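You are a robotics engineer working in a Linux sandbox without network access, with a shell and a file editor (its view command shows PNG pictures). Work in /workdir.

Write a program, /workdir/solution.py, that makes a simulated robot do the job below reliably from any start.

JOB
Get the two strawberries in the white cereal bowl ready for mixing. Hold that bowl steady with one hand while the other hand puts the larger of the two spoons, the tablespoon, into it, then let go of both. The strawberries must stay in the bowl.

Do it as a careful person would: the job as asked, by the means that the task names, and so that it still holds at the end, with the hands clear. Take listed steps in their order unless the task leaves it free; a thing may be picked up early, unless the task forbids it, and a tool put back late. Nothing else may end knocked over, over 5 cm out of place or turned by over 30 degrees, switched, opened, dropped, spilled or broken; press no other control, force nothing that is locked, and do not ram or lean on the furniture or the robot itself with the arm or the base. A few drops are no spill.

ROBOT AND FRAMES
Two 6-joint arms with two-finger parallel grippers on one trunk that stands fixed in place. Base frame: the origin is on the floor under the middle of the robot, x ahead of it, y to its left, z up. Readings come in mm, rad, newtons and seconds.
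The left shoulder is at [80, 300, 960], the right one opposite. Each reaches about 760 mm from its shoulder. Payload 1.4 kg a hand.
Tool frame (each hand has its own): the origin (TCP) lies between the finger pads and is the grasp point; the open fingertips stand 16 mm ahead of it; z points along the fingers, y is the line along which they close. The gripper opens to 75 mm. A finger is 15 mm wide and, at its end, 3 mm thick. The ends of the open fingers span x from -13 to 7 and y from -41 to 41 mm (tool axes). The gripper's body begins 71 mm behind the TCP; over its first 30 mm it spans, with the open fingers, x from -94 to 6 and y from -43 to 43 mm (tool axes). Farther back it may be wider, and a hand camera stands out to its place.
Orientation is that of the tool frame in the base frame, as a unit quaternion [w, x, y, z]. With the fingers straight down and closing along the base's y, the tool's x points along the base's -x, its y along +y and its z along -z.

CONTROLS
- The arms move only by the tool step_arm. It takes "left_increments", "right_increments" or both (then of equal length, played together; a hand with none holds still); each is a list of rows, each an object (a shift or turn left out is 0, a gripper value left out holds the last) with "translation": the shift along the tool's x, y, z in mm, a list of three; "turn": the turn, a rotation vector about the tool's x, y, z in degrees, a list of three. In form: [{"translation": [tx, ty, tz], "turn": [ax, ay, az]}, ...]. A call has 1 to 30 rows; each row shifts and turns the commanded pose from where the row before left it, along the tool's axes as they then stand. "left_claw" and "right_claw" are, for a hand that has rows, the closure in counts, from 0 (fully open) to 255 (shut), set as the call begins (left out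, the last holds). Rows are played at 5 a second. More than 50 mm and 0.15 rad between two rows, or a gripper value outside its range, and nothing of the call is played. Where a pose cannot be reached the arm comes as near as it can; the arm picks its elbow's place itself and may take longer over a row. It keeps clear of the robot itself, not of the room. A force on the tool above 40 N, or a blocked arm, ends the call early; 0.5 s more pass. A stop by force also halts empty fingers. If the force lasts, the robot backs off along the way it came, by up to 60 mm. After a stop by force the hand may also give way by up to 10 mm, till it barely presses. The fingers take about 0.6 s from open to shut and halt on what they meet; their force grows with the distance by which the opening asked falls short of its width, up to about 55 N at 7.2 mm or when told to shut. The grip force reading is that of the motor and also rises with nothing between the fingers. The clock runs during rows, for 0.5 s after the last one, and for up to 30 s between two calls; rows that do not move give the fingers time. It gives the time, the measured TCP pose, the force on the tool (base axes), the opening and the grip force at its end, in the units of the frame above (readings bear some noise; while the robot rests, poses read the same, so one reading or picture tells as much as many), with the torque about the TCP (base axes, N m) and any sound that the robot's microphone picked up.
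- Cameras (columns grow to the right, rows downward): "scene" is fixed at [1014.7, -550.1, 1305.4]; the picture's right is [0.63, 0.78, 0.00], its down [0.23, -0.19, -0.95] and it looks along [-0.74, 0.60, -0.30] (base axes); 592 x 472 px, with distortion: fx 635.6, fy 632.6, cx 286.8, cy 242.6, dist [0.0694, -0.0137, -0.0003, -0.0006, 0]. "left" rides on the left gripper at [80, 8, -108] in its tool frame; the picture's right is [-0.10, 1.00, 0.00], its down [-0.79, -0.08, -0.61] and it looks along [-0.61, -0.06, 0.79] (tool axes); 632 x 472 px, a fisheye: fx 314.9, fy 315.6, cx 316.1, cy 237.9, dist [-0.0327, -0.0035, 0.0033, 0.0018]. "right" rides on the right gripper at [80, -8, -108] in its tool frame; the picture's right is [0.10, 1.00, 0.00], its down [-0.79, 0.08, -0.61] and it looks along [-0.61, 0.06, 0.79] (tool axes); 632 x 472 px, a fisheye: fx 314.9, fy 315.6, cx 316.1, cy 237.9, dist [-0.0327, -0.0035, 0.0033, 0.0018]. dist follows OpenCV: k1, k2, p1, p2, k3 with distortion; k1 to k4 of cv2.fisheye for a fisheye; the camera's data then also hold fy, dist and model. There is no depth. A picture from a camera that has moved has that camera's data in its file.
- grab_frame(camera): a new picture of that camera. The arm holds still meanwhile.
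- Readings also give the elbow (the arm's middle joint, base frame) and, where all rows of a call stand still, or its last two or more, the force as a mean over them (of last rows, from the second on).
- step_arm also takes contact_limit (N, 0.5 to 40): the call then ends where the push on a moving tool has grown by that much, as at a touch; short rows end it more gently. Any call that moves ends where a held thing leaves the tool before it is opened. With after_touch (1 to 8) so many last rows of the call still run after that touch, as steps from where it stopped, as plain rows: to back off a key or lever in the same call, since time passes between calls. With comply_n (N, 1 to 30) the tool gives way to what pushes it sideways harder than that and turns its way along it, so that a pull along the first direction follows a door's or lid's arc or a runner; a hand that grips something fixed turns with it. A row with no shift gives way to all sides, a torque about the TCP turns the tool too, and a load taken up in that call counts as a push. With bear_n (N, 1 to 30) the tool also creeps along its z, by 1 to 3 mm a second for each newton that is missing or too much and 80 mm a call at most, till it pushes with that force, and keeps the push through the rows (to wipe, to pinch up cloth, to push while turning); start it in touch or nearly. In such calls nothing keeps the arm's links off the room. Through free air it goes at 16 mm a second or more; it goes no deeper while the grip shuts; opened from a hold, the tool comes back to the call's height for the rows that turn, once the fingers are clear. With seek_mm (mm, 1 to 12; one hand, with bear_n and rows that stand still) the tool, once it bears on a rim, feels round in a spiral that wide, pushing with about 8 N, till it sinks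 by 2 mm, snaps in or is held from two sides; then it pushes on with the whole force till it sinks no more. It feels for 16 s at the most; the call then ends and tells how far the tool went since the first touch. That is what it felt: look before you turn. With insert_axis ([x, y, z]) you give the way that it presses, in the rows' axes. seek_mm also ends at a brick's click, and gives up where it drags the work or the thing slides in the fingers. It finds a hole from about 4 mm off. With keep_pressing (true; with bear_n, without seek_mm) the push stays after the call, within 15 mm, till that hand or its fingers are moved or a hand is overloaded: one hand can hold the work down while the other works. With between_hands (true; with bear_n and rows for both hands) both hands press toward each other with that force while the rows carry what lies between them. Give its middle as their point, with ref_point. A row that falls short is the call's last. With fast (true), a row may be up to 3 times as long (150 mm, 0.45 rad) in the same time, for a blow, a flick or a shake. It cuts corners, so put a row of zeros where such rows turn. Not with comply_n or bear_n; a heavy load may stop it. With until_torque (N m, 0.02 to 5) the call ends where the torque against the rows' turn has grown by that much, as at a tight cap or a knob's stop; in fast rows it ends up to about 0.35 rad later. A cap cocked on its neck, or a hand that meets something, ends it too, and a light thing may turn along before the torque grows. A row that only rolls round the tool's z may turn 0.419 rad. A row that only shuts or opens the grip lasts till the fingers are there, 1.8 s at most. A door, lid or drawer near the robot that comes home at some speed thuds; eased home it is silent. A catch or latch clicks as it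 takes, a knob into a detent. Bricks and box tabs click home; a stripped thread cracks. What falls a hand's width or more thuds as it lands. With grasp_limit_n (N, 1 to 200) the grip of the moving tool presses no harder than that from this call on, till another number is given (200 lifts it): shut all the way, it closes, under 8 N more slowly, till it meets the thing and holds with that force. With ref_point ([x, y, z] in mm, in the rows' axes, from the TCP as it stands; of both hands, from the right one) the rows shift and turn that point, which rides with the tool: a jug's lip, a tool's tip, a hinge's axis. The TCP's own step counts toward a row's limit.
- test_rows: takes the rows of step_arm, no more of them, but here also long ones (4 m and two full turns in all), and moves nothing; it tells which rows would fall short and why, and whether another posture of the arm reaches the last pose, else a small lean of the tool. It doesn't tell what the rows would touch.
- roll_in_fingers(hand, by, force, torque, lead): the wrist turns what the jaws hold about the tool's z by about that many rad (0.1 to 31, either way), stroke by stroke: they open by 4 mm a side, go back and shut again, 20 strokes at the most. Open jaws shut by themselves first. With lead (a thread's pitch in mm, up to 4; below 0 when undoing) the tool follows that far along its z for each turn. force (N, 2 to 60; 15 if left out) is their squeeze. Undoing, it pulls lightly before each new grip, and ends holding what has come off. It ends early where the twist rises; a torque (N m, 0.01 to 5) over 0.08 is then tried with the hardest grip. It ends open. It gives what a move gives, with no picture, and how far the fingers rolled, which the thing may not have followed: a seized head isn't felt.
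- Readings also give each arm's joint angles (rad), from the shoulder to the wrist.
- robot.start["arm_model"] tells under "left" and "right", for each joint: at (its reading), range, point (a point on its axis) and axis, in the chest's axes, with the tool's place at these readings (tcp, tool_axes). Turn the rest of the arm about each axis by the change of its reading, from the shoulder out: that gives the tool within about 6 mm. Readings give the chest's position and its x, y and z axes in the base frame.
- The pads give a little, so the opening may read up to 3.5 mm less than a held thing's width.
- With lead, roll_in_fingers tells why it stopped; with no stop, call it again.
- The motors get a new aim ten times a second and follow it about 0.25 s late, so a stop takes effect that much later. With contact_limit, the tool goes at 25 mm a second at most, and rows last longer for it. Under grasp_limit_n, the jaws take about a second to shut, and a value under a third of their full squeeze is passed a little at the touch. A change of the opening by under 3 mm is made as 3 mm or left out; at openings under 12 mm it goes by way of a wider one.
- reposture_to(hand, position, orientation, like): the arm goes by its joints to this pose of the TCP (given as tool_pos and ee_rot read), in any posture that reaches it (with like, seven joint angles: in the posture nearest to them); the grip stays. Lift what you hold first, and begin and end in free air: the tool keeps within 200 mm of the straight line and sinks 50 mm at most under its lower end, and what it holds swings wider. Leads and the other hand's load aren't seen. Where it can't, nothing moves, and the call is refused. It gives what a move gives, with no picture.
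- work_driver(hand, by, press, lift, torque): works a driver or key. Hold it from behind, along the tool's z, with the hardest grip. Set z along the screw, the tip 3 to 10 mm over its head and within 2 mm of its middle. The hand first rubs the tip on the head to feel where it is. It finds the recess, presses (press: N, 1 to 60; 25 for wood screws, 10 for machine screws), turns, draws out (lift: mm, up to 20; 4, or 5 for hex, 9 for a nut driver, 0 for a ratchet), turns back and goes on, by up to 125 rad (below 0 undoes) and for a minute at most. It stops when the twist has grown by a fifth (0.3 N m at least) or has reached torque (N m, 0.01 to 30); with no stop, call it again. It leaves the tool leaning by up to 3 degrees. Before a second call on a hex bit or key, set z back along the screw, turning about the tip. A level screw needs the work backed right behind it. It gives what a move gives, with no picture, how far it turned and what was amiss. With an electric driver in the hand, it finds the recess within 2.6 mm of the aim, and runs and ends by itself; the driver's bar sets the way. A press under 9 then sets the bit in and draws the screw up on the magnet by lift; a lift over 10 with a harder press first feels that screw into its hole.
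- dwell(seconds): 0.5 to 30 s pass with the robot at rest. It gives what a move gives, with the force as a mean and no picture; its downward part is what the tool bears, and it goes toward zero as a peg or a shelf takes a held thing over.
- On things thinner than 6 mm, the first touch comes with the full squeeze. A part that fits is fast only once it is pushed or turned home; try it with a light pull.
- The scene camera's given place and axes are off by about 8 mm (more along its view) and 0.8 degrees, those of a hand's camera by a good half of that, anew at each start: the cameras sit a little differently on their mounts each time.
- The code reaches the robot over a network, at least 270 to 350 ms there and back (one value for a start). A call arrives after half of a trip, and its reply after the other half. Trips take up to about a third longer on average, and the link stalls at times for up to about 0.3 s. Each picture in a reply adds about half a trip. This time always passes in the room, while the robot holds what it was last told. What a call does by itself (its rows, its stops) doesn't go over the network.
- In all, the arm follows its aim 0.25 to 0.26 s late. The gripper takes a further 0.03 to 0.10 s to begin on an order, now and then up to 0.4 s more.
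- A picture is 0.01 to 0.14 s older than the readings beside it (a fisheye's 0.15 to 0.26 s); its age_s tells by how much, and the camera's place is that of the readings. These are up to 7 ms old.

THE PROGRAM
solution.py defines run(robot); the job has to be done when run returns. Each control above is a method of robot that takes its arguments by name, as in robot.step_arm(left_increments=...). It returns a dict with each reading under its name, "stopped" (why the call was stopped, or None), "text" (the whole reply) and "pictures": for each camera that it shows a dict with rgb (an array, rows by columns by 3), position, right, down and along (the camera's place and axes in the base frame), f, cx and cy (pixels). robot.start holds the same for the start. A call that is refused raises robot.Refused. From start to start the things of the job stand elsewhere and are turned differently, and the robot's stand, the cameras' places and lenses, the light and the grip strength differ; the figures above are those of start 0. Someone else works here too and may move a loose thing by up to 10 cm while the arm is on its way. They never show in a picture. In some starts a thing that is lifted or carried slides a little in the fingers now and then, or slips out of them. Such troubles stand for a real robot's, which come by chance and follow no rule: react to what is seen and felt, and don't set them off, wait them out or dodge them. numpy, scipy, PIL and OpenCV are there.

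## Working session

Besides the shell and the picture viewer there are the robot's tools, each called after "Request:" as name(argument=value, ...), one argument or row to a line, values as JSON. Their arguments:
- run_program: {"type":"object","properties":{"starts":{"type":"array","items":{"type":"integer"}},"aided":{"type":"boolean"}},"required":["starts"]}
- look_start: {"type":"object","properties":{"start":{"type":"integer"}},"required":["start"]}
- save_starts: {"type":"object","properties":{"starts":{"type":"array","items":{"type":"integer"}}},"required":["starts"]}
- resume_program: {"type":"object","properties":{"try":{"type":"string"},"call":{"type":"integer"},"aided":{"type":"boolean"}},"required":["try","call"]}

Start 0 reads:
time: 0.0
left_tool_pos: [398.4, 301.0, 886.8]
left_ee_rot: [0.003, 0.0, 1.0, -0.004]
left_ft_force: [0.2, 0.7, 1.1]
left_moment: [-0.03, -0.01, 0.01]
left_grip_width: 75.0
left_finger_force: 0.1
left_joint angles: [-0.005, 0.464, 0.0, 1.623, 1.049, 1.564, -0.005]
left_elbow: [198.1, 300.7, 1195.9]
right_tool_pos: [398.3, -299.3, 885.6]
right_ee_rot: [0.003, -0.005, 1.0, -0.003]
right_ft_force: [0.2, -0.2, 1.0]
right_moment: [0.02, 0.02, 0.01]
right_grip_width: 75.0
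right_finger_force: 0.0
right_joint angles: [0.005, 0.464, 0.0, 1.627, 1.044, 1.576, -0.005]
right_elbow: [198.0, -298.9, 1196.0]
chest position: [0.1, -0.1, 959.9]
chest axes: [[1.0, 0.0, 0.0], [0.0, 1.0, 0.0], [0.0, 0.0, 1.0]]
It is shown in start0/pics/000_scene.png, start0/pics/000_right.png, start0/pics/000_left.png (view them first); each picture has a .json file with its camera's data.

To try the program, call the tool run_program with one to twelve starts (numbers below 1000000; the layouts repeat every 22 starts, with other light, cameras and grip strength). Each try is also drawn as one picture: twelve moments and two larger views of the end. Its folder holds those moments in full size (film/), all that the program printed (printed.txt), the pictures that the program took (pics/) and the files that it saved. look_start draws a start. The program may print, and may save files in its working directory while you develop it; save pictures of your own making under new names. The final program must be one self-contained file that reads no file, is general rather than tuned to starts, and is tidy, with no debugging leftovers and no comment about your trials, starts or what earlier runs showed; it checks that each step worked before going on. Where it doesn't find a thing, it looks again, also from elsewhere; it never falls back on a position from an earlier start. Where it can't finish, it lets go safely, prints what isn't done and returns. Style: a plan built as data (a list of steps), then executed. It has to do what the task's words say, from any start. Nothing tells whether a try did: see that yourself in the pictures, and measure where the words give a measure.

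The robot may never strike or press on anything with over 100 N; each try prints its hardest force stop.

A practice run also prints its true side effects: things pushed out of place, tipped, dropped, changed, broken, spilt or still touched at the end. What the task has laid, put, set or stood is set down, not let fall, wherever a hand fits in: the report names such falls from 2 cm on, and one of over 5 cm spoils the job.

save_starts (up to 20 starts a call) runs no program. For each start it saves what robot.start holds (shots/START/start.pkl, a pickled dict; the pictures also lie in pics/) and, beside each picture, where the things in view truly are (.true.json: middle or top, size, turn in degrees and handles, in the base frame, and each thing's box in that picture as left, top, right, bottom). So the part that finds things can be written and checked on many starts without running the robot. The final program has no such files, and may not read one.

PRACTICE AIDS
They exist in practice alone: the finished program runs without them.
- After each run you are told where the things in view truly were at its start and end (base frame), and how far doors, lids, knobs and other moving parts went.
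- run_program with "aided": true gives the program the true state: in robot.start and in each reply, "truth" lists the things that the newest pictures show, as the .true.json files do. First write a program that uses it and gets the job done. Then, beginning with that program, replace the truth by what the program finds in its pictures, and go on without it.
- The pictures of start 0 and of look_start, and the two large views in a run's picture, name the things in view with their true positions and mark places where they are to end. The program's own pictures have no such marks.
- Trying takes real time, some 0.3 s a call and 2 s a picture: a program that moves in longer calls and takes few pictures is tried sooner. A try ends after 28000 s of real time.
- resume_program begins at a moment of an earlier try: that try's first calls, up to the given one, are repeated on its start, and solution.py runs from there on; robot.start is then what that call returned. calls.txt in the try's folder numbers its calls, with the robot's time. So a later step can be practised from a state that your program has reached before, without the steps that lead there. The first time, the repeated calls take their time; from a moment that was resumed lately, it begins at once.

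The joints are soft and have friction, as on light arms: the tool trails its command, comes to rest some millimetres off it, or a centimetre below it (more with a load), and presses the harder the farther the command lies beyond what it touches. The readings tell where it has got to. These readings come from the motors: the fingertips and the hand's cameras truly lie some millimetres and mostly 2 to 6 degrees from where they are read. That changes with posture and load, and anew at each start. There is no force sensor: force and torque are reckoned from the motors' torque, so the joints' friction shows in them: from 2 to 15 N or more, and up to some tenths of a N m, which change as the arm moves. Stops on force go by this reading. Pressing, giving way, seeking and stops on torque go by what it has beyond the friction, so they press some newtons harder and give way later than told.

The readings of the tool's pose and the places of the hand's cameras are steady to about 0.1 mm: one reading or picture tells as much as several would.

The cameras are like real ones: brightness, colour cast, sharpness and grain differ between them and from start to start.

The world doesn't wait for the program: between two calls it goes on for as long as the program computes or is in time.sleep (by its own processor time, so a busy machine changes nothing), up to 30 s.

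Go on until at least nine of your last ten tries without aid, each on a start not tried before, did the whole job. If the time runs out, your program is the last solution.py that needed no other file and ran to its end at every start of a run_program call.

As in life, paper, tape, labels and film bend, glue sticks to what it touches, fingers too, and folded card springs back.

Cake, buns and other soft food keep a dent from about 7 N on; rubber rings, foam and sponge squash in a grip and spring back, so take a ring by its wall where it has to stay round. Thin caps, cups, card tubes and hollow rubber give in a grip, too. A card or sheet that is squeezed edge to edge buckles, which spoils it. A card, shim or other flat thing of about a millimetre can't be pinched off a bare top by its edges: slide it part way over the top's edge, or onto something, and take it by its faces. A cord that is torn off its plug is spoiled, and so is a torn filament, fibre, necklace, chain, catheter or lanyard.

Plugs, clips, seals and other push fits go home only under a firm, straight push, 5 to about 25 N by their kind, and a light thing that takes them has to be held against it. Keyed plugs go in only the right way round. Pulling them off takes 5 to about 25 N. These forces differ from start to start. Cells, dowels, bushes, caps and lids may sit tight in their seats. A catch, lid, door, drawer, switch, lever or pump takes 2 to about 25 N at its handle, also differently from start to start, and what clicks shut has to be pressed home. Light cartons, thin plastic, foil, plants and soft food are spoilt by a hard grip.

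```bash
cd /workdir; ls -laR . | head -60; cat start0/pics/*.json; python3 -V; nproc; free -g; pip list 2>/dev/null | head -80
```

```text
.:
total 16
drwxr-xr-x  4 agent agent 4096 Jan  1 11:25 .
drwxr-xr-x 22 root  root  4096 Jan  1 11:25 ..
drwxr-xr-x  2 agent agent 4096 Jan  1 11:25 pics
drwxr-xr-x  3 agent agent 4096 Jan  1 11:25 start0

./pics:
total 8
drwxr-xr-x 2 agent agent 4096 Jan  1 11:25 .
drwxr-xr-x 4 agent agent 4096 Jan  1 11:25 ..

./start0:
total 12
drwxr-xr-x 3 agent agent 4096 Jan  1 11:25 .
drwxr-xr-x 4 agent agent 4096 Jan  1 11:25 ..
drwxr-xr-x 2 agent agent 4096 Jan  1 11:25 pics

./start0/pics:
total 960
drwxr-xr-x 2 agent agent   4096 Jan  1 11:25 .
drwxr-xr-x 3 agent agent   4096 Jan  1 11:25 ..
-rw-r--r-- 1 agent agent    272 Jan  1  1970 000_left.json
-rw-r--r-- 1 agent agent 312973 Jan  1  1970 000_left.png
-rw-r--r-- 1 agent agent    274 Jan  1  1970 000_right.json
-rw-r--r-- 1 agent agent 347981 Jan  1  1970 000_right.png
-rw-r--r-- 1 agent agent    277 Jan  1  1970 000_scene.json
-rw-r--r-- 1 agent agent 296424 Jan  1  1970 000_scene.png
{"position": [318.5, 310.1, 994.1], "right": [0.0997, 0.995, -0.004], "down": [0.7821, -0.0758, 0.6184], "along": [0.6151, -0.0647, -0.7857], "f": 314.9, "cx": 316.1, "cy": 237.9, "fy": 315.6, "dist": [-0.0327, -0.0035, 0.0033, 0.0018], "model": "fisheye", "age_s": 0.187}{"position": [318.5, -307.9, 993.1], "right": [-0.1059, 0.9943, -0.0049], "down": [0.7816, 0.0862, 0.6179], "along": [0.6148, 0.0616, -0.7862], "f": 314.9, "cx": 316.1, "cy": 237.9, "fy": 315.6, "dist": [-0.0327, -0.0035, 0.0033, 0.0018], "model": "fisheye", "age_s": 0.216}{"position": [1014.7, -550.1, 1305.4], "right": [0.6269, 0.7791, 0.0], "down": [0.2316, -0.1863, -0.9548], "along": [-0.7439, 0.5986, -0.2972], "f": 635.6, "cx": 286.8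, "cy": 242.6, "fy": 632.6, "dist": [0.0694, -0.0137, -0.0003, -0.0006, 0], "model": "radial", "age_s": 0.027}Python 3.13.15
2
               total        used        free      shared  buff/cache   available
Mem:               3           0           3           0           0           3
Swap:              0           0           0
```

View /workdir/start0/pics/000_scene.png

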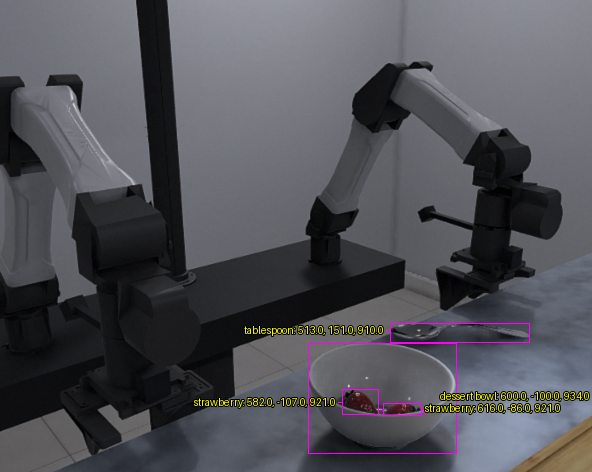

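View /workdir/start0/pics/000_right.png

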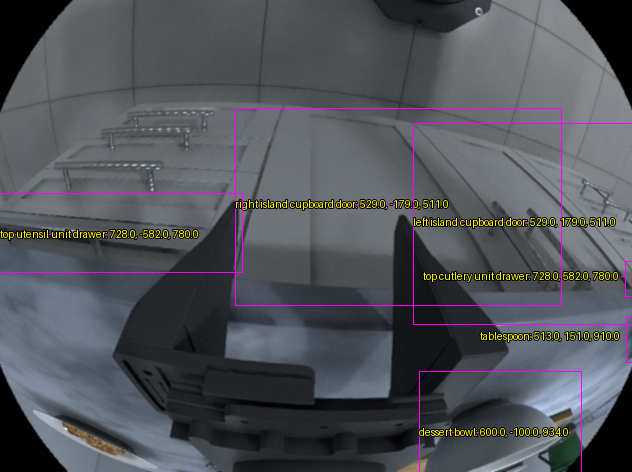

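View /workdir/start0/pics/000_left.png

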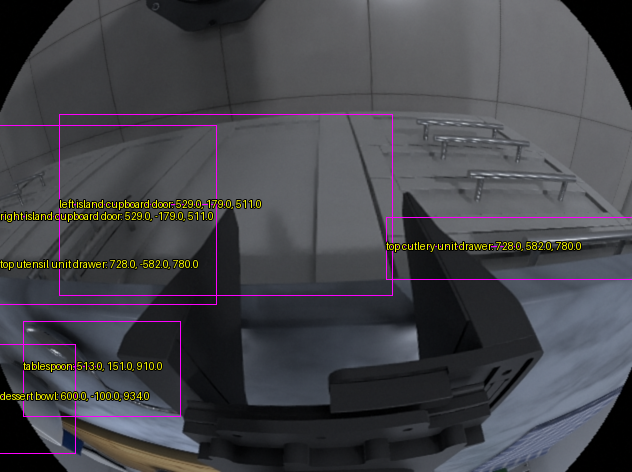

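Request:
save_starts(
  starts=[0,1,2,3,4,5,6,7,8,9,10,11,12,13,14,15,16,17,18,19],
)

```text
shots/0: start.pkl, pics/000_scene.true.json, pics/000_right.true.json, pics/000_left.true.json
shots/1: start.pkl, pics/000_scene.true.json, pics/000_right.true.json, pics/000_left.true.json
shots/2: start.pkl, pics/000_scene.true.json, pics/000_right.true.json, pics/000_left.true.json
shots/3: start.pkl, pics/000_scene.true.json, pics/000_right.true.json, pics/000_left.true.json
shots/4: start.pkl, pics/000_scene.true.json, pics/000_right.true.json, pics/000_left.true.json
shots/5: start.pkl, pics/000_scene.true.json, pics/000_right.true.json, pics/000_left.true.json
shots/6: start.pkl, pics/000_scene.true.json, pics/000_right.true.json, pics/000_left.true.json
shots/7: start.pkl, pics/000_scene.true.json, pics/000_right.true.json, pics/000_left.true.json
shots/8: start.pkl, pics/000_scene.true.json, pics/000_right.true.json, pics/000_left.true.json
shots/9: start.pkl, pics/000_scene.true.json, pics/000_right.true.json, pics/000_left.true.json
shots/10: start.pkl, pics/000_scene.true.json, pics/000_right.true.json, pics/000_left.true.json
shots/11: start.pkl, pics/000_scene.true.json, pics/000_right.true.json, pics/000_left.true.json
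shots/12: start.pkl, pics/000_scene.true.json, pics/000_right.true.json, pics/000_left.true.json
shots/13: start.pkl, pics/000_scene.true.json, pics/000_right.true.json, pics/000_left.true.json
shots/14: start.pkl, pics/000_scene.true.json, pics/000_right.true.json, pics/000_left.true.json
shots/15: start.pkl, pics/000_scene.true.json, pics/000_right.true.json, pics/000_left.true.json
shots/16: start.pkl, pics/000_scene.true.json, pics/000_right.true.json, pics/000_left.true.json
shots/17: start.pkl, pics/000_scene.true.json, pics/000_right.true.json, pics/000_left.true.json
shots/18: start.pkl, pics/000_scene.true.json, pics/000_right.true.json, pics/000_left.true.json
shots/19: start.pkl, pics/000_scene.true.json, pics/000_right.true.json, pics/000_left.true.json
```

Request:
save_starts(
  starts=[20,21,22,23,24,25,26,27,28,29,30,31,32,33,34,35,36,37,38,39],
)

```text
shots/20: start.pkl, pics/000_scene.true.json, pics/000_right.true.json, pics/000_left.true.json
shots/21: start.pkl, pics/000_scene.true.json, pics/000_right.true.json, pics/000_left.true.json
shots/22: start.pkl, pics/000_scene.true.json, pics/000_right.true.json, pics/000_left.true.json
shots/23: start.pkl, pics/000_scene.true.json, pics/000_right.true.json, pics/000_left.true.json
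shots/24: start.pkl, pics/000_scene.true.json, pics/000_right.true.json, pics/000_left.true.json
shots/25: start.pkl, pics/000_scene.true.json, pics/000_right.true.json, pics/000_left.true.json
shots/26: start.pkl, pics/000_scene.true.json, pics/000_right.true.json, pics/000_left.true.json
shots/27: start.pkl, pics/000_scene.true.json, pics/000_right.true.json, pics/000_left.true.json
shots/28: start.pkl, pics/000_scene.true.json, pics/000_right.true.json, pics/000_left.true.json
shots/29: start.pkl, pics/000_scene.true.json, pics/000_right.true.json, pics/000_left.true.json
shots/30: start.pkl, pics/000_scene.true.json, pics/000_right.true.json, pics/000_left.true.json
shots/31: start.pkl, pics/000_scene.true.json, pics/000_right.true.json, pics/000_left.true.json
shots/32: start.pkl, pics/000_scene.true.json, pics/000_right.true.json, pics/000_left.true.json
shots/33: start.pkl, pics/000_scene.true.json, pics/000_right.true.json, pics/000_left.true.json
shots/34: start.pkl, pics/000_scene.true.json, pics/000_right.true.json, pics/000_left.true.json
shots/35: start.pkl, pics/000_scene.true.json, pics/000_right.true.json, pics/000_left.true.json
shots/36: start.pkl, pics/000_scene.true.json, pics/000_right.true.json, pics/000_left.true.json
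shots/37: start.pkl, pics/000_scene.true.json, pics/000_right.true.json, pics/000_left.true.json
shots/38: start.pkl, pics/000_scene.true.json, pics/000_right.true.json, pics/000_left.true.json
shots/39: start.pkl, pics/000_scene.true.json, pics/000_right.true.json, pics/000_left.true.json
```

```bash
cd /workdir; cat shots/0/pics/*.true.json; echo; python3 -c "
import pickle,pprint
d=pickle.load(open('shots/0/start.pkl','rb'))
for k,v in d.items():
    if k=='pictures':
        for c,p in v.items(): print(c,{a:(b if a!='rgb' else b.shape) for a,b in p.items()})
    else: print(k, repr(v))
"; python3 -c "import cv2,scipy,numpy;print(cv2.__version__,scipy.__version__,numpy.__version__)"; python3 -c "import torch" ; python3 -c "import sklearn"; python3 -c "import matplotlib"; which gcc g++ cc
```

```text
{"time_s": 0.0, "things": [{"name": "tablespoon", "centre": [513.0, 151.0, 910.0], "size": [195.0, 44.0, 21.0], "yaw": -126.0, "tilt": 4, "foot_top_z": [898.0, 923.0], "box": [23, 321, 180, 416]}, {"name": "dessert bowl", "centre": [600.0, -100.0, 934.0], "size": [150.0, 148.0, 68.0], "yaw": -90.0, "tilt": 0, "foot_top_z": [900.0, 968.0], "box": [-17, 344, 75, 453]}, {"name": "strawberry", "centre": [582.0, -107.0, 921.0], "size": [32.0, 29.0, 44.0], "yaw": -62.0, "tilt": 70, "foot_top_z": [893.0, 949.0]}, {"name": "strawberry", "centre": [616.0, -86.0, 921.0], "size": [30.0, 27.0, 42.0], "yaw": -79.0, "tilt": 70, "foot_top_z": [900.0, 941.0]}, {"name": "right island cupboard door", "centre": [529.0, -179.0, 511.0], "handles": [[482.0, -36.0, 747.0]], "moves": "turns", "axis": [0.0, 0.0, 1.0], "pivot": [520.0, -358.0, 509.0], "now": 0.0, "shut_open": [0.0, 108.0], "box": [-23, 125, 216, 304]}, {"name": "left island cupboard door", "centre": [529.0, 179.0, 511.0], "handles":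 [[482.0, 37.0, 747.0]], "moves": "turns", "axis": [0.0, 0.0, -1.0], "pivot": [520.0, 359.0, 509.0], "now": 0.0, "shut_open": [0.0, 108.0], "box": [59, 114, 392, 295]}, {"name": "top cutlery unit drawer", "centre": [728.0, 582.0, 780.0], "handles": [[482.0, 582.0, 797.0]], "moves": "slides", "axis": [-1.0, 0.0, 0.0], "now": 0.0, "shut_open": [0.0, 475.0], "box": [386, 217, 654, 279]}, {"name": "top utensil unit drawer", "centre": [728.0, -582.0, 780.0], "handles": [[482.0, -582.0, 797.0]], "moves": "slides", "axis": [-1.0, 0.0, 0.0], "now": 0.0, "shut_open": [0.0, 475.0], "box": [-28, 253, -6, 278]}]}{"time_s": 0.0, "things": [{"name": "tablespoon", "centre": [513.0, 151.0, 910.0], "size": [195.0, 44.0, 21.0], "yaw": -126.0, "tilt": 4, "foot_top_z": [898.0, 923.0], "box": [626, 316, 655, 362]}, {"name": "dessert bowl", "centre": [600.0, -100.0, 934.0], "size": [150.0, 148.0, 68.0], "yaw": -90.0, "tilt": 0, "foot_top_z": [900.0, 968.0], "box": [419, 371, 581, 491]}, {"name": "strawberry", "centre": [582.0, -107.0, 921.0], "size": [32.0, 29.0, 44.0], "yaw": -62.0, "tilt": 70, "foot_top_z": [893.0, 949.0]}, {"name": "strawberry", "centre": [616.0, -86.0, 921.0], "size": [30.0, 27.0, 42.0], "yaw": -79.0, "tilt": 70, "foot_top_z": [900.0, 941.0]}, {"name": "right island cupboard door", "centre": [529.0, -179.0, 511.0], "handles": [[482.0, -36.0, 747.0]], "moves": "turns", "axis": [0.0, 0.0, 1.0], "pivot": [520.0, -358.0, 509.0], "now": 0.0, "shut_open": [0.0, 108.0], "box": [235, 108, 561, 305]}, {"name": "left island cupboard door", "centre": [529.0, 179.0, 511.0], "handles": [[482.0, 37.0, 747.0]], "moves": "turns", "axis": [0.0, 0.0, -1.0], "pivot": [520.0, 359.0, 509.0], "now": 0.0, "shut_open": [0.0, 108.0], "box": [413, 123, 644, 324]}, {"name": "top cutlery unit drawer",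 "centre": [728.0, 582.0, 780.0], "handles": [[482.0, 582.0, 797.0]], "moves": "slides", "axis": [-1.0, 0.0, 0.0], "now": 0.0, "shut_open": [0.0, 475.0], "box": [625, 261, 660, 296]}, {"name": "top utensil unit drawer", "centre": [728.0, -582.0, 780.0], "handles": [[482.0, -582.0, 797.0]], "moves": "slides", "axis": [-1.0, 0.0, 0.0], "now": 0.0, "shut_open": [0.0, 475.0], "box": [-28, 193, 242, 272]}]}{"time_s": 0.0, "things": [{"name": "tablespoon", "centre": [513.0, 151.0, 910.0], "size": [195.0, 44.0, 21.0], "yaw": -126.0, "tilt": 4, "foot_top_z": [898.0, 923.0], "box": [390, 323, 529, 342]}, {"name": "dessert bowl", "centre": [600.0, -100.0, 934.0], "size": [150.0, 148.0, 68.0], "yaw": -90.0, "tilt": 0, "foot_top_z": [900.0, 968.0], "box": [308, 343, 456, 453]}, {"name": "strawberry", "centre": [582.0, -107.0, 921.0], "size": [32.0, 29.0, 44.0], "yaw": -62.0, "tilt": 70, "foot_top_z": [893.0, 949.0], "box": [342, 389, 378, 414]}, {"name": "strawberry", "centre": [616.0, -86.0, 921.0], "size": [30.0, 27.0, 42.0], "yaw": -79.0, "tilt": 70, "foot_top_z": [900.0, 941.0], "box": [383, 403, 421, 415]}, {"name": "right island cupboard door", "centre": [529.0, -179.0, 511.0], "handles": [[482.0, -36.0, 747.0]], "moves": "turns", "axis": [0.0, 0.0, 1.0], "pivot": [520.0, -358.0, 509.0], "now": 0.0, "shut_open": [0.0, 108.0]}, {"name": "left island cupboard door", "centre": [529.0, 179.0, 511.0], "handles": [[482.0, 37.0, 747.0]], "moves": "turns", "axis": [0.0, 0.0, -1.0], "pivot": [520.0, 359.0, 509.0], "now": 0.0, "shut_open": [0.0, 108.0]}, {"name": "top cutlery unit drawer", "centre": [728.0, 582.0, 780.0], "handles": [[482.0, 582.0, 797.0]], "moves": "slides", "axis": [-1.0, 0.0, 0.0], "now": 0.0, "shut_open": [0.0, 475.0]}, {"name": "top utensil unit drawer", "centre":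 [728.0, -582.0, 780.0], "handles": [[482.0, -582.0, 797.0]], "moves": "slides", "axis": [-1.0, 0.0, 0.0], "now": 0.0, "shut_open": [0.0, 475.0]}]}
stopped None
text 'time: 0.0\nleft_tool_pos: [398.4, 301.0, 886.8]\nleft_ee_rot: [0.003, 0.0, 1.0, -0.004]\nleft_ft_force: [0.2, 0.7, 1.1]\nleft_moment: [-0.03, -0.01, 0.01]\nleft_grip_width: 75.0\nleft_finger_force: 0.1\nleft_joint angles: [-0.005, 0.464, 0.0, 1.623, 1.049, 1.564, -0.005]\nleft_elbow: [198.1, 300.7, 1195.9]\nright_tool_pos: [398.3, -299.3, 885.6]\nright_ee_rot: [0.003, -0.005, 1.0, -0.003]\nright_ft_force: [0.2, -0.2, 1.0]\nright_moment: [0.02, 0.02, 0.01]\nright_grip_width: 75.0\nright_finger_force: 0.0\nright_joint angles: [0.005, 0.464, 0.0, 1.627, 1.044, 1.576, -0.005]\nright_elbow: [198.0, -298.9, 1196.0]\nchest position: [0.1, -0.1, 959.9]\nchest axes: [[1.0, 0.0, 0.0], [0.0, 1.0, 0.0], [0.0, 0.0, 1.0]]'
time 0.0
left_tool_pos [398.4, 301.0, 886.8]
left_ee_rot [0.003, 0.0, 1.0, -0.004]
left_ft_force [0.2, 0.7, 1.1]
left_moment [-0.03, -0.01, 0.01]
left_grip_width 75.0
left_finger_force 0.1
left_joint angles [-0.005, 0.464, 0.0, 1.623, 1.049, 1.564, -0.005]
left_elbow [198.1, 300.7, 1195.9]
right_tool_pos [398.3, -299.3, 885.6]
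right_ee_rot [0.003, -0.005, 1.0, -0.003]
right_ft_force [0.2, -0.2, 1.0]
right_moment [0.02, 0.02, 0.01]
right_grip_width 75.0
right_finger_force 0.0
right_joint angles [0.005, 0.464, 0.0, 1.627, 1.044, 1.576, -0.005]
right_elbow [198.0, -298.9, 1196.0]
chest position [0.1, -0.1, 959.9]
chest axes [[1.0, 0.0, 0.0], [0.0, 1.0, 0.0], [0.0, 0.0, 1.0]]
scene {'position': array([1014.7, -550.1, 1305.4]), 'right': array([0.6269, 0.7791, 0.    ]), 'down': array([ 0.2316, -0.1863, -0.9548]), 'along': array([-0.7439,  0.5986, -0.2972]), 'f': 635.6, 'cx': 286.8, 'cy': 242.6, 'fy': 632.6, 'dist': array([ 0.0694, -0.0137, -0.0003, -0.0006,  0.    ]), 'model': 'radial', 'age_s': 0.027, 'rgb': (472, 592, 3)}
right {'position': array([ 318.5, -307.9,  993.1]), 'right': array([-0.1059,  0.9943, -0.0049]), 'down': array([0.7816, 0.0862, 0.6179]), 'along': array([ 0.6148,  0.0616, -0.7862]), 'f': 314.9, 'cx': 316.1, 'cy': 237.9, 'fy': 315.6, 'dist': array([-0.0327, -0.0035,  0.0033,  0.0018]), 'model': 'fisheye', 'age_s': 0.216, 'rgb': (472, 632, 3)}
left {'position': array([318.5, 310.1, 994.1]), 'right': array([ 0.0997,  0.995 , -0.004 ]), 'down': array([ 0.7821, -0.0758,  0.6184]), 'along': array([ 0.6151, -0.0647, -0.7857]), 'f': 314.9, 'cx': 316.1, 'cy': 237.9, 'fy': 315.6, 'dist': array([-0.0327, -0.0035,  0.0033,  0.0018]), 'model': 'fisheye', 'age_s': 0.187, 'rgb': (472, 632, 3)}
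arm_model {'left': {'at': [-0.00524, 0.46391, 0.0, 1.62316, 1.04807, 1.56434, -0.00541], 'range': [[-2.58309, 3.01942], [-1.53589, 2.05949], [0.0, 0.0], [0.03491, 3.05433], [-1.53589, 1.53589], [0.03491, 3.10669], [-2.05949, 2.05949]], 'point': [[60.0, 300.0, -40.9], [80.0, 300.1, 0.0], [80.0, 300.1, 0.0], [198.1, 300.7, 236.1], [440.8, 302.0, 167.3], [480.8, 302.2, 93.6], [441.5, 301.8, 58.0]], 'axis': [[0.0, 0.0, -1.0], [-0.0053, 1.0, 0.0], [0.0, 0.0, 0.0], [-0.0053, 1.0, 0.0], [-0.0053, 1.0, 0.0], [1.0, 0.0053, 0.0064], [-0.0064, 0.0064, 1.0]], 'slides': [False, False, False, False, False, False, False], 'tcp': [398.4, 301.0, -73.2], 'tool_axes': [[-1.0, 0.0002, -0.0064], [0.0002, 1.0, -0.0064], [0.0064, -0.0064, -1.0]]}, 'right': {'at': [0.00524, 0.46478, 0.0, 1.62717, 1.04301, 1.57603, -0.00524], 'range': [[-2.58309, 3.01942], [-1.53589, 2.05949], [0.0, 0.0], [0.03491, 3.05433], [-1.53589, 1.53589], [0.03491, 3.10669], [-2.05949, 2.05949]], 'point': [[60.0, -300.0, -40.9], [80.0, -299.9, 0.0], [80.0, -299.9, 0.0], [198.3, -299.3, 236.0], [440.7, -298.0, 166.1], [480.7, -297.8, 92.3], [441.4, -298.2, 56.8]], 'axis': [[0.0, 0.0, 1.0], [-0.0052, 1.0, 0.0], [0.0, 0.0, 0.0], [-0.0052, 1.0, 0.0], [-0.0052, 1.0, 0.0], [-1.0, -0.0052, -0.0067], [0.0067, -0.0053, -1.0]], 'slides': [False, False, False, False, False, False, False], 'tcp': [398.3, -299.4, -74.5], 'tool_axes': [[-0.9999, -0.0105, -0.0066], [-0.0104, 0.9999, -0.0053], [0.0067, -0.0053, -1.0]]}}
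4.12.0 1.16.1 2.3.5Traceback (most recent call last):
  File "<string>", line 1, in <module>
    import torch
ModuleNotFoundError: No module named 'torch'
Traceback (most recent call last):
  File "<string>", line 1, in <module>
    import sklearn
ModuleNotFoundError: No module named 'sklearn'
Traceback (most recent call last):
  File "<string>", line 1, in <module>
    import matplotlib
ModuleNotFoundError: No module named 'matplotlib'
which: no gcc in (/usr/local/sbin:/usr/local/bin:/usr/sbin:/usr/bin:/sbin:/bin)
which: no g++ in (/usr/local/sbin:/usr/local/bin:/usr/sbin:/usr/bin:/sbin:/bin)
which: no cc in (/usr/local/sbin:/usr/local/bin:/usr/sbin:/usr/bin:/sbin:/bin)
```

```bash
cd /workdir; mkdir -p dev; cat > dev/mont.py <<'E'
import cv2,numpy as np,sys
def mont(files,out,cols,scale=1.0,labels=None):
    ims=[]
    for i,f in enumerate(files):
        im=cv2.imread(f) if isinstance(f,str) else f
        im=cv2.resize(im,None,fx=scale,fy=scale,interpolation=cv2.INTER_AREA if scale<1 else cv2.INTER_CUBIC)
        if labels: cv2.putText(im,str(labels[i]),(5,18),0,0.6,(0,255,255),2)
        ims.append(im)
    h=max(i.shape[0] for i in ims);w=max(i.shape[1] for i in ims)
    rows=(len(ims)+cols-1)//cols
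    M=np.zeros((rows*h,cols*w,3),np.uint8)
    for i,im in enumerate(ims):
        M[(i//cols)*h:(i//cols)*h+im.shape[0],(i%cols)*w:(i%cols)*w+im.shape[1]]=im
    cv2.imwrite(out,M)
E
cd dev; python3 -c "
from mont import *
mont([f'../shots/{i}/pics/000_scene.png' for i in range(12)],'m0.png',4,0.8,list(range(12)))
mont([f'../shots/{i}/pics/000_scene.png' for i in range(12,24)],'m1.png',4,0.8,list(range(12,24)))
"
```

```text
(no output)
```

View /workdir/dev/m0.png

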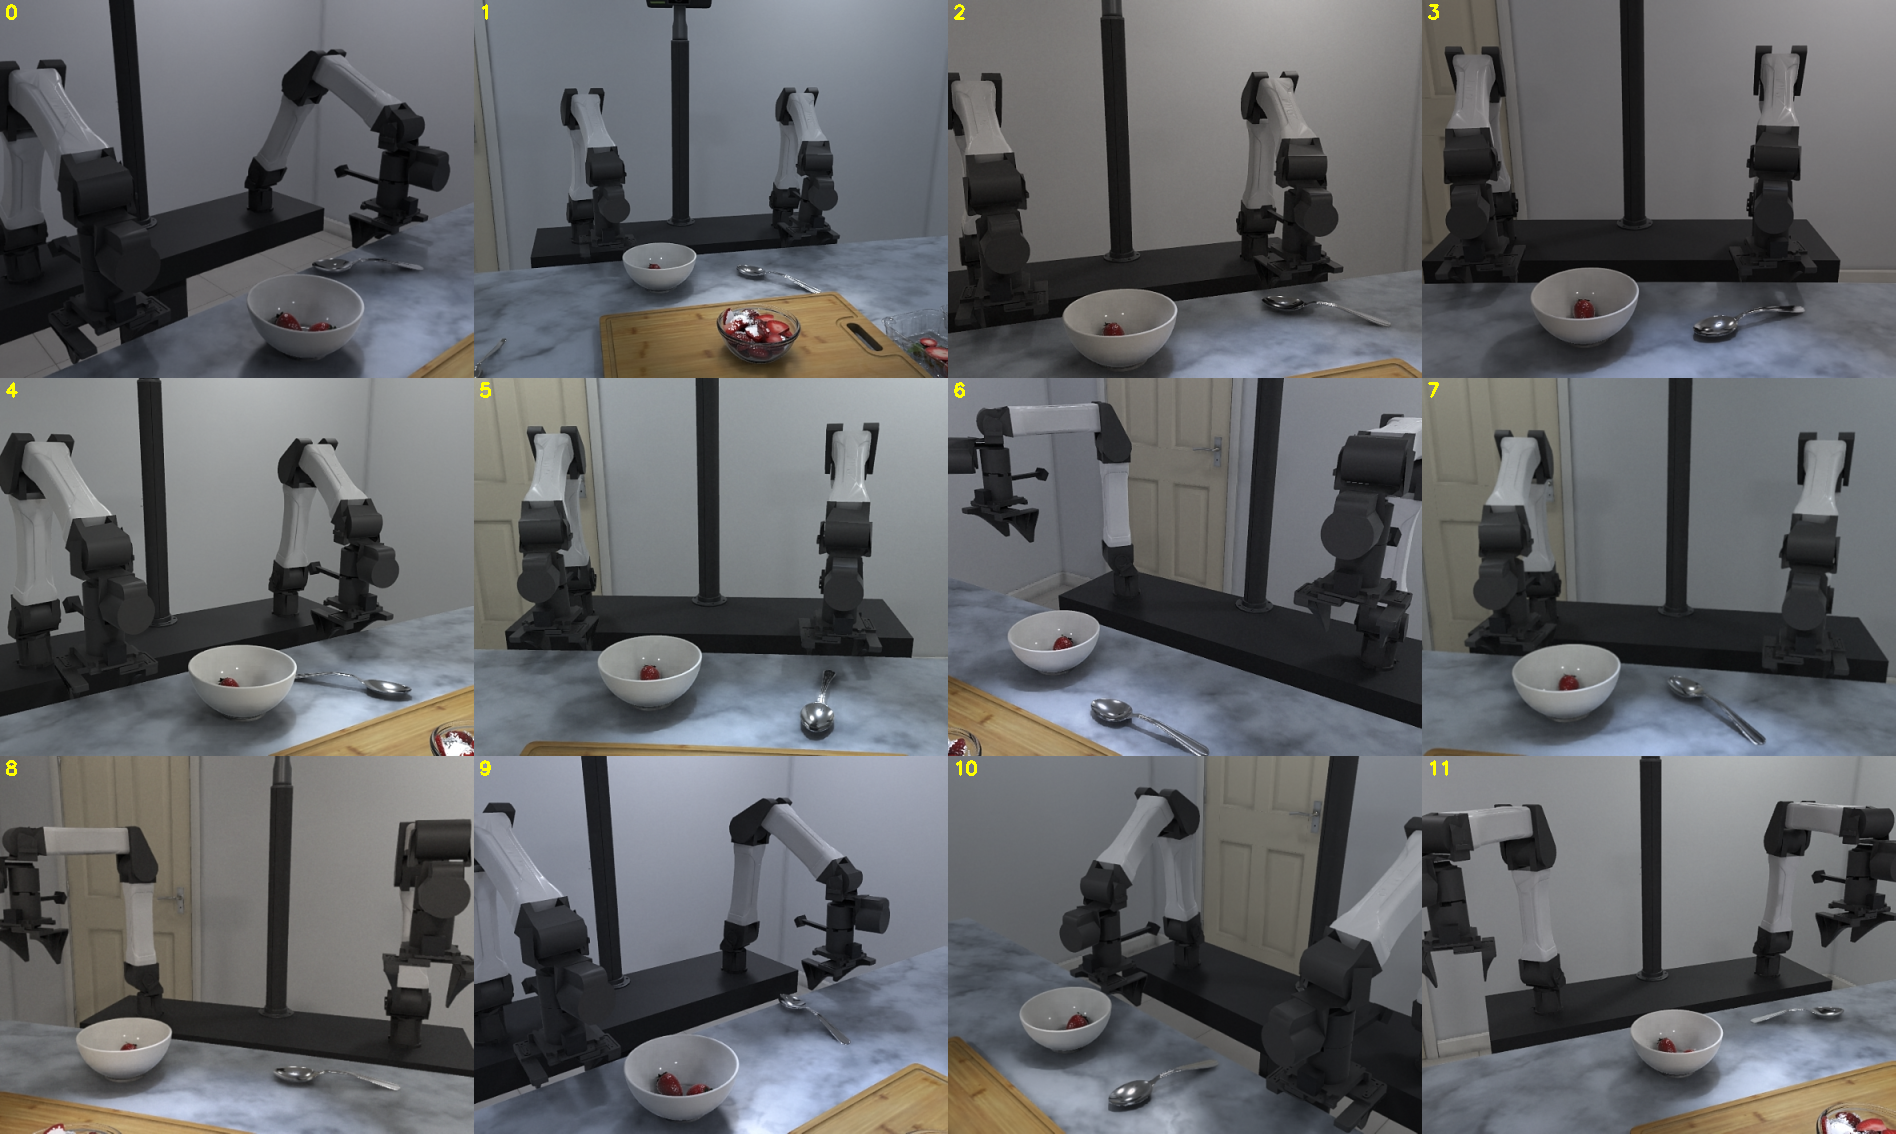

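View /workdir/dev/m1.png

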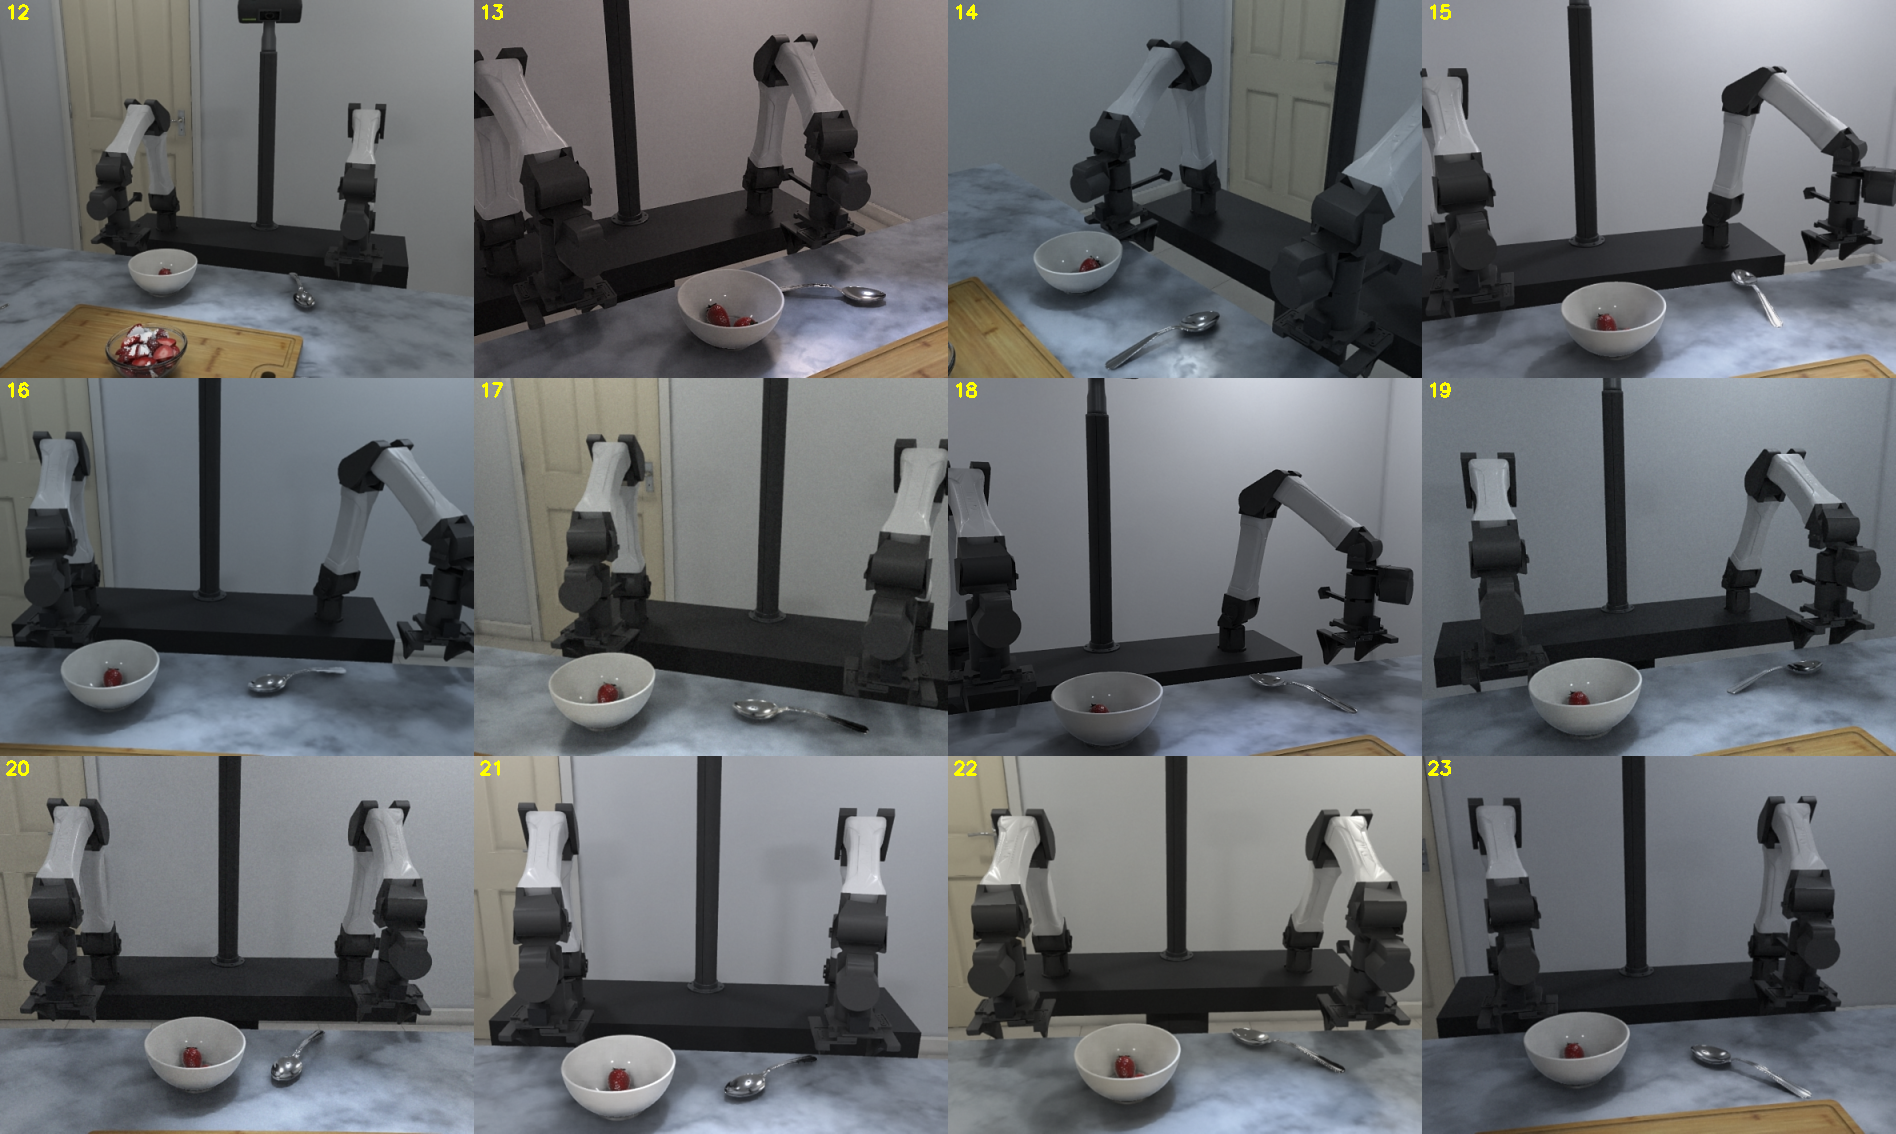

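```bash
cd /workdir; python3 -c "
import json,pickle,numpy as np
names={}
for i in range(40):
    d=pickle.load(open(f'shots/{i}/start.pkl','rb'))
    T={}
    for c in ['scene','left','right']:
        for t in json.load(open(f'shots/{i}/pics/000_{c}.true.json'))['things']:
            T[(t['name'],tuple(t['centre']))]=t
    s=''
    for (n,c),t in T.items():
        if n in('tablespoon','dessert bowl'): s+=f' {n[:5]} {[int(x) for x in c]} {[int(x) for x in t[\"size\"]]} y{t[\"yaw\"]:.0f} z{t[\"foot_top_z\"][0]:.0f}'
        elif 'door' not in n and 'drawer' not in n and n!='strawberry': names.setdefault(n,[]).append((i,c,t.get('size'),t.get('yaw')))
    p=d['pictures']['scene']
    print(i,s,'L',np.round(d['left_tool_pos']).astype(int),np.round(d['right_tool_pos']).astype(int),'cam',p['position'].astype(int),int(p['f']),p['rgb'].shape[:2], d['pictures']['left']['rgb'].shape[:2],int(d['pictures']['left']['f']), d['chest position'][2])
for n,v in names.items(): print(n,len(v),v[:4])
"
```

```text
0  table [513, 151, 910] [195, 44, 21] y-126 z898 desse [600, -100, 934] [150, 148, 68] y-90 z900 L [398 301 887] [ 398 -299  886] cam [1014 -550 1305] 635 (472, 592) (472, 632) 314 959.9
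1  table [532, 95, 910] [195, 44, 21] y-137 z898 desse [500, -150, 934] [150, 148, 68] y-90 z900 L [299 246 884] [ 300 -246  884] cam [1498 -306 1361] 642 (472, 592) (472, 632) 314 959.9
2  table [468, 227, 910] [195, 44, 21] y-129 z898 desse [500, -100, 934] [150, 148, 68] y-90 z900 L [300 244 886] [ 301 -244  884] cam [1134 -204 1256] 642 (472, 592) (472, 632) 314 959.8
3  table [472, 190, 910] [195, 44, 21] y-65 z898 desse [500, -50, 934] [150, 148, 68] y-90 z900 L [299 244 885] [ 300 -244  884] cam [1159   36 1324] 642 (472, 592) (472, 632) 314 960.0
4  table [518, 73, 910] [195, 44, 21] y39 z898 desse [500, -100, 934] [150, 148, 68] y-90 z900 L [303 245 887] [ 301 -246  884] cam [1054 -450 1257] 642 (472, 592) (472, 632) 314 960.0
5  table [494, 200, 910] [195, 44, 21] y-16 z898 desse [500, -50, 934] [150, 148, 68] y-90 z900 L [300 243 885] [ 300 -245  884] cam [1176   81 1291] 636 (472, 592) (472, 632) 314 959.9
6  table [510, 81, 910] [195, 44, 21] y-89 z898 desse [450, -150, 934] [150, 148, 68] y-90 z900 L [ 305  299 1033] [ 237 -463 1034] cam [ 994  430 1364] 637 (472, 592) (472, 632) 314 960.0
7  table [473, 105, 910] [195, 44, 21] y-136 z898 desse [500, -100, 934] [150, 148, 68] y-90 z900 L [301 246 885] [ 300 -246  884] cam [1132  112 1287] 638 (472, 592) (472, 632) 314 960.0
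8  table [385, 180, 910] [195, 44, 21] y-82 z898 desse [450, -150, 934] [150, 148, 68] y-90 z900 L [ 306  302 1033] [ 237 -463 1034] cam [1106  217 1255] 598 (472, 592) (472, 632) 314 960.0
9  table [431, 180, 910] [195, 44, 21] y170 z898 desse [500, -150, 934] [150, 148, 68] y-90 z900 L [290 377 886] [ 300 -245  885] cam [ 970 -447 1308] 586 (472, 592) (472, 632) 314 960.0
10  table [459, 51, 910] [195, 44, 21] y-10 z898 desse [500, -150, 934] [150, 148, 68] y-90 z900 L [303 244 887] [ 300 -244  884] cam [ 900  521 1389] 642 (472, 592) (472, 632) 314 960.0
11  table [379, 148, 910] [195, 44, 21] y78 z898 desse [450, -150, 934] [150, 148, 68] y-90 z900 L [ 306  300 1032] [ 237 -462 1034] cam [1061 -427 1334] 578 (472, 592) (472, 632) 314 959.9
12  table [470, 188, 910] [195, 44, 21] y18 z897 desse [550, -100, 934] [150, 148, 68] y-90 z900 L [306 300 884] [ 308 -300  884] cam [1514  333 1408] 642 (472, 592) (472, 632) 314 959.9
13  table [482, 137, 910] [195, 44, 21] y54 z898 desse [500, -50, 934] [150, 148, 68] y-90 z900 L [302 246 887] [ 302 -245  886] cam [1034 -378 1366] 642 (472, 592) (472, 632) 314 959.9
14  table [488, 67, 910] [195, 44, 21] y172 z898 desse [500, -150, 934] [150, 148, 68] y-90 z900 L [299 246 885] [ 301 -244  885] cam [ 871  543 1388] 634 (472, 592) (472, 632) 314 959.9
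15  table [420, 220, 910] [195, 44, 21] y174 z898 desse [500, -50, 934] [150, 148, 68] y-90 z900 L [245 482 884] [ 300 -244  884] cam [1151 -184 1317] 642 (472, 592) (472, 632) 314 960.0
16  table [422, 202, 910] [195, 44, 21] y-62 z898 desse [500, -100, 934] [150, 148, 68] y-90 z900 L [267 466 888] [ 299 -244  884] cam [1191  124 1374] 632 (472, 592) (472, 632) 314 959.9
17  table [433, 124, 910] [195, 44, 21] y-88 z898 desse [500, -150, 934] [150, 148, 68] y-90 z900 L [300 244 885] [ 299 -246  884] cam [1089  175 1334] 642 (472, 592) (472, 632) 314 960.1
18  table [456, 232, 910] [195, 44, 21] y-152 z898 desse [500, -100, 934] [150, 148, 68] y-90 z900 L [261 471 886] [ 300 -246  884] cam [1160 -243 1231] 642 (472, 592) (472, 632) 314 959.9
19  table [550, 121, 910] [195, 44, 21] y101 z898 desse [600, -200, 934] [150, 148, 68] y-90 z900 L [397 300 886] [ 398 -301  885] cam [1228 -291 1265] 642 (472, 592) (472, 632) 314 960.1
20  table [481, 121, 910] [195, 44, 21] y-30 z898 desse [550, -50, 934] [150, 148, 68] y-90 z900 L [306 300 885] [ 308 -302  885] cam [1217    0 1367] 642 (472, 592) (472, 632) 314 959.9
21  table [418, 117, 910] [195, 44, 21] y-48 z898 desse [500, -100, 934] [150, 148, 68] y-90 z900 L [300 246 885] [ 300 -246  884] cam [1115   32 1320] 642 (472, 592) (472, 632) 314 959.9
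22  table [513, 151, 910] [195, 44, 21] y-126 z898 desse [600, -100, 934] [150, 148, 68] y-90 z900 L [399 300 886] [ 398 -300  885] cam [1224  -61 1353] 642 (472, 592) (472, 632) 314 959.9
23  table [532, 95, 910] [195, 44, 21] y-137 z898 desse [500, -150, 934] [150, 148, 68] y-90 z900 L [300 246 885] [ 300 -246  884] cam [1177 -148 1311] 642 (472, 592) (472, 632) 314 959.9
24  table [468, 227, 910] [195, 44, 21] y-129 z898 desse [500, -100, 934] [150, 148, 68] y-90 z900 L [300 244 886] [ 301 -243  885] cam [1175   96 1217] 642 (472, 592) (472, 632) 314 960.0
25  table [472, 190, 910] [195, 44, 21] y-65 z898 desse [500, -50, 934] [150, 148, 68] y-90 z900 L [299 244 885] [ 300 -244  884] cam [ 631  715 1398] 559 (472, 592) (472, 632) 314 959.9
26  table [518, 73, 910] [195, 44, 21] y39 z898 desse [500, -100, 934] [150, 148, 68] y-90 z900 L [301 245 886] [ 301 -246  884] cam [1180   44 1324] 642 (472, 592) (472, 632) 314 959.7
27  table [494, 200, 910] [195, 44, 21] y-16 z898 desse [500, -50, 934] [150, 148, 68] y-90 z900 L [300 246 885] [ 299 -244  884] cam [1162  -91 1333] 642 (472, 592) (472, 632) 314 960.0
28  table [510, 81, 910] [195, 44, 21] y-89 z898 desse [450, -150, 934] [150, 148, 68] y-90 z900 L [ 306  302 1032] [ 237 -463 1034] cam [1117 -305 1442] 595 (472, 592) (472, 632) 314 960.0
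29  table [473, 105, 910] [195, 44, 21] y-136 z898 desse [500, -100, 934] [150, 148, 68] y-90 z900 L [301 246 885] [ 300 -246  884] cam [1115  -40 1362] 642 (472, 592) (472, 632) 314 960.0
30  table [385, 180, 910] [195, 44, 21] y-82 z898 desse [450, -150, 934] [150, 148, 68] y-90 z900 L [ 306  298 1033] [ 237 -463 1034] cam [1078  232 1346] 614 (472, 592) (472, 632) 314 959.9
31  table [431, 180, 910] [195, 44, 21] y170 z898 desse [500, -150, 934] [150, 148, 68] y-90 z900 L [290 377 886] [ 300 -244  884] cam [1116  -30 1413] 642 (472, 592) (472, 632) 314 960.1
32  table [459, 51, 910] [195, 44, 21] y-10 z898 desse [500, -150, 934] [150, 148, 68] y-90 z900 L [303 246 887] [ 300 -245  884] cam [1089 -252 1358] 642 (472, 592) (472, 632) 314 960.1
33  table [379, 148, 910] [195, 44, 21] y78 z898 desse [450, -150, 934] [150, 148, 68] y-90 z900 L [ 306  298 1032] [ 237 -462 1034] cam [1085  248 1256] 605 (472, 592) (472, 632) 314 960.0
34  table [470, 188, 910] [195, 44, 21] y18 z897 desse [550, -100, 934] [150, 148, 68] y-90 z900 L [306 300 885] [ 309 -302  885] cam [1579  -76 1341] 642 (472, 592) (472, 632) 314 959.8
35  table [482, 137, 910] [195, 44, 21] y54 z898 desse [500, -50, 934] [150, 148, 68] y-90 z900 L [302 246 886] [ 301 -244  885] cam [1102  224 1373] 642 (472, 592) (472, 632) 314 960.1
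36  table [488, 67, 910] [195, 44, 21] y172 z898 desse [500, -150, 934] [150, 148, 68] y-90 z900 L [299 246 885] [ 302 -246  885] cam [1136  -86 1336] 637 (472, 592) (472, 632) 314 960.1
37  table [420, 220, 910] [195, 44, 21] y174 z898 desse [500, -50, 934] [150, 148, 68] y-90 z900 L [250 486 888] [ 300 -244  884] cam [1161  226 1431] 642 (472, 592) (472, 632) 314 959.8
38  table [422, 202, 910] [195, 44, 21] y-62 z898 desse [500, -100, 934] [150, 148, 68] y-90 z900 L [265 463 886] [ 300 -246  884] cam [1079 -378 1216] 642 (472, 592) (472, 632) 314 960.1
39  table [433, 124, 910] [195, 44, 21] y-88 z898 desse [500, -150, 934] [150, 148, 68] y-90 z900 L [300 244 885] [ 298 -245  884] cam [1121  -91 1275] 642 (472, 592) (472, 632) 314 960.1
teaspoon 2 [(13, (715.0, -350.0, 907.0), [140.0, 29.0, 14.0], -15.0), (35, (715.0, -350.0, 907.0), [140.0, 29.0, 14.0], -15.0)]
```

Request:
look_start(
  start=1,
)

```text
time: 0.0
left_tool_pos: [299.4, 245.5, 884.0]
left_ee_rot: [0.002, 0.0, 1.0, 0.001]
left_ft_force: [-0.2, 0.2, 0.8]
left_moment: [0.02, 0.03, 0.02]
left_grip_width: 75.0
left_finger_force: 0.1
left_joint angles: [0.19, 0.134, 0.0, 2.073, 0.932, 1.573, 0.19]
left_elbow: [114.0, 290.0, 1221.9]
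right_tool_pos: [299.9, -245.5, 884.1]
right_ee_rot: [0.003, -0.001, 1.0, -0.002]
right_ft_force: [-0.3, -0.2, -0.9]
right_moment: [-0.01, -0.03, -0.01]
right_grip_width: 75.0
right_finger_force: 0.1
right_joint angles: [0.194, 0.134, 0.0, 2.072, 0.932, 1.576, 0.192]
right_elbow: [114.0, -289.1, 1222.2]
chest position: [-0.1, 0.1, 959.9]
chest axes: [[1.0, 0.0, 0.0], [0.0, 1.0, 0.0], [0.0, 0.0, 1.0]]
pictures: runs/003_start1/pics/000_scene.png, runs/003_start1/pics/000_right.png, runs/003_start1/pics/000_left.png
```

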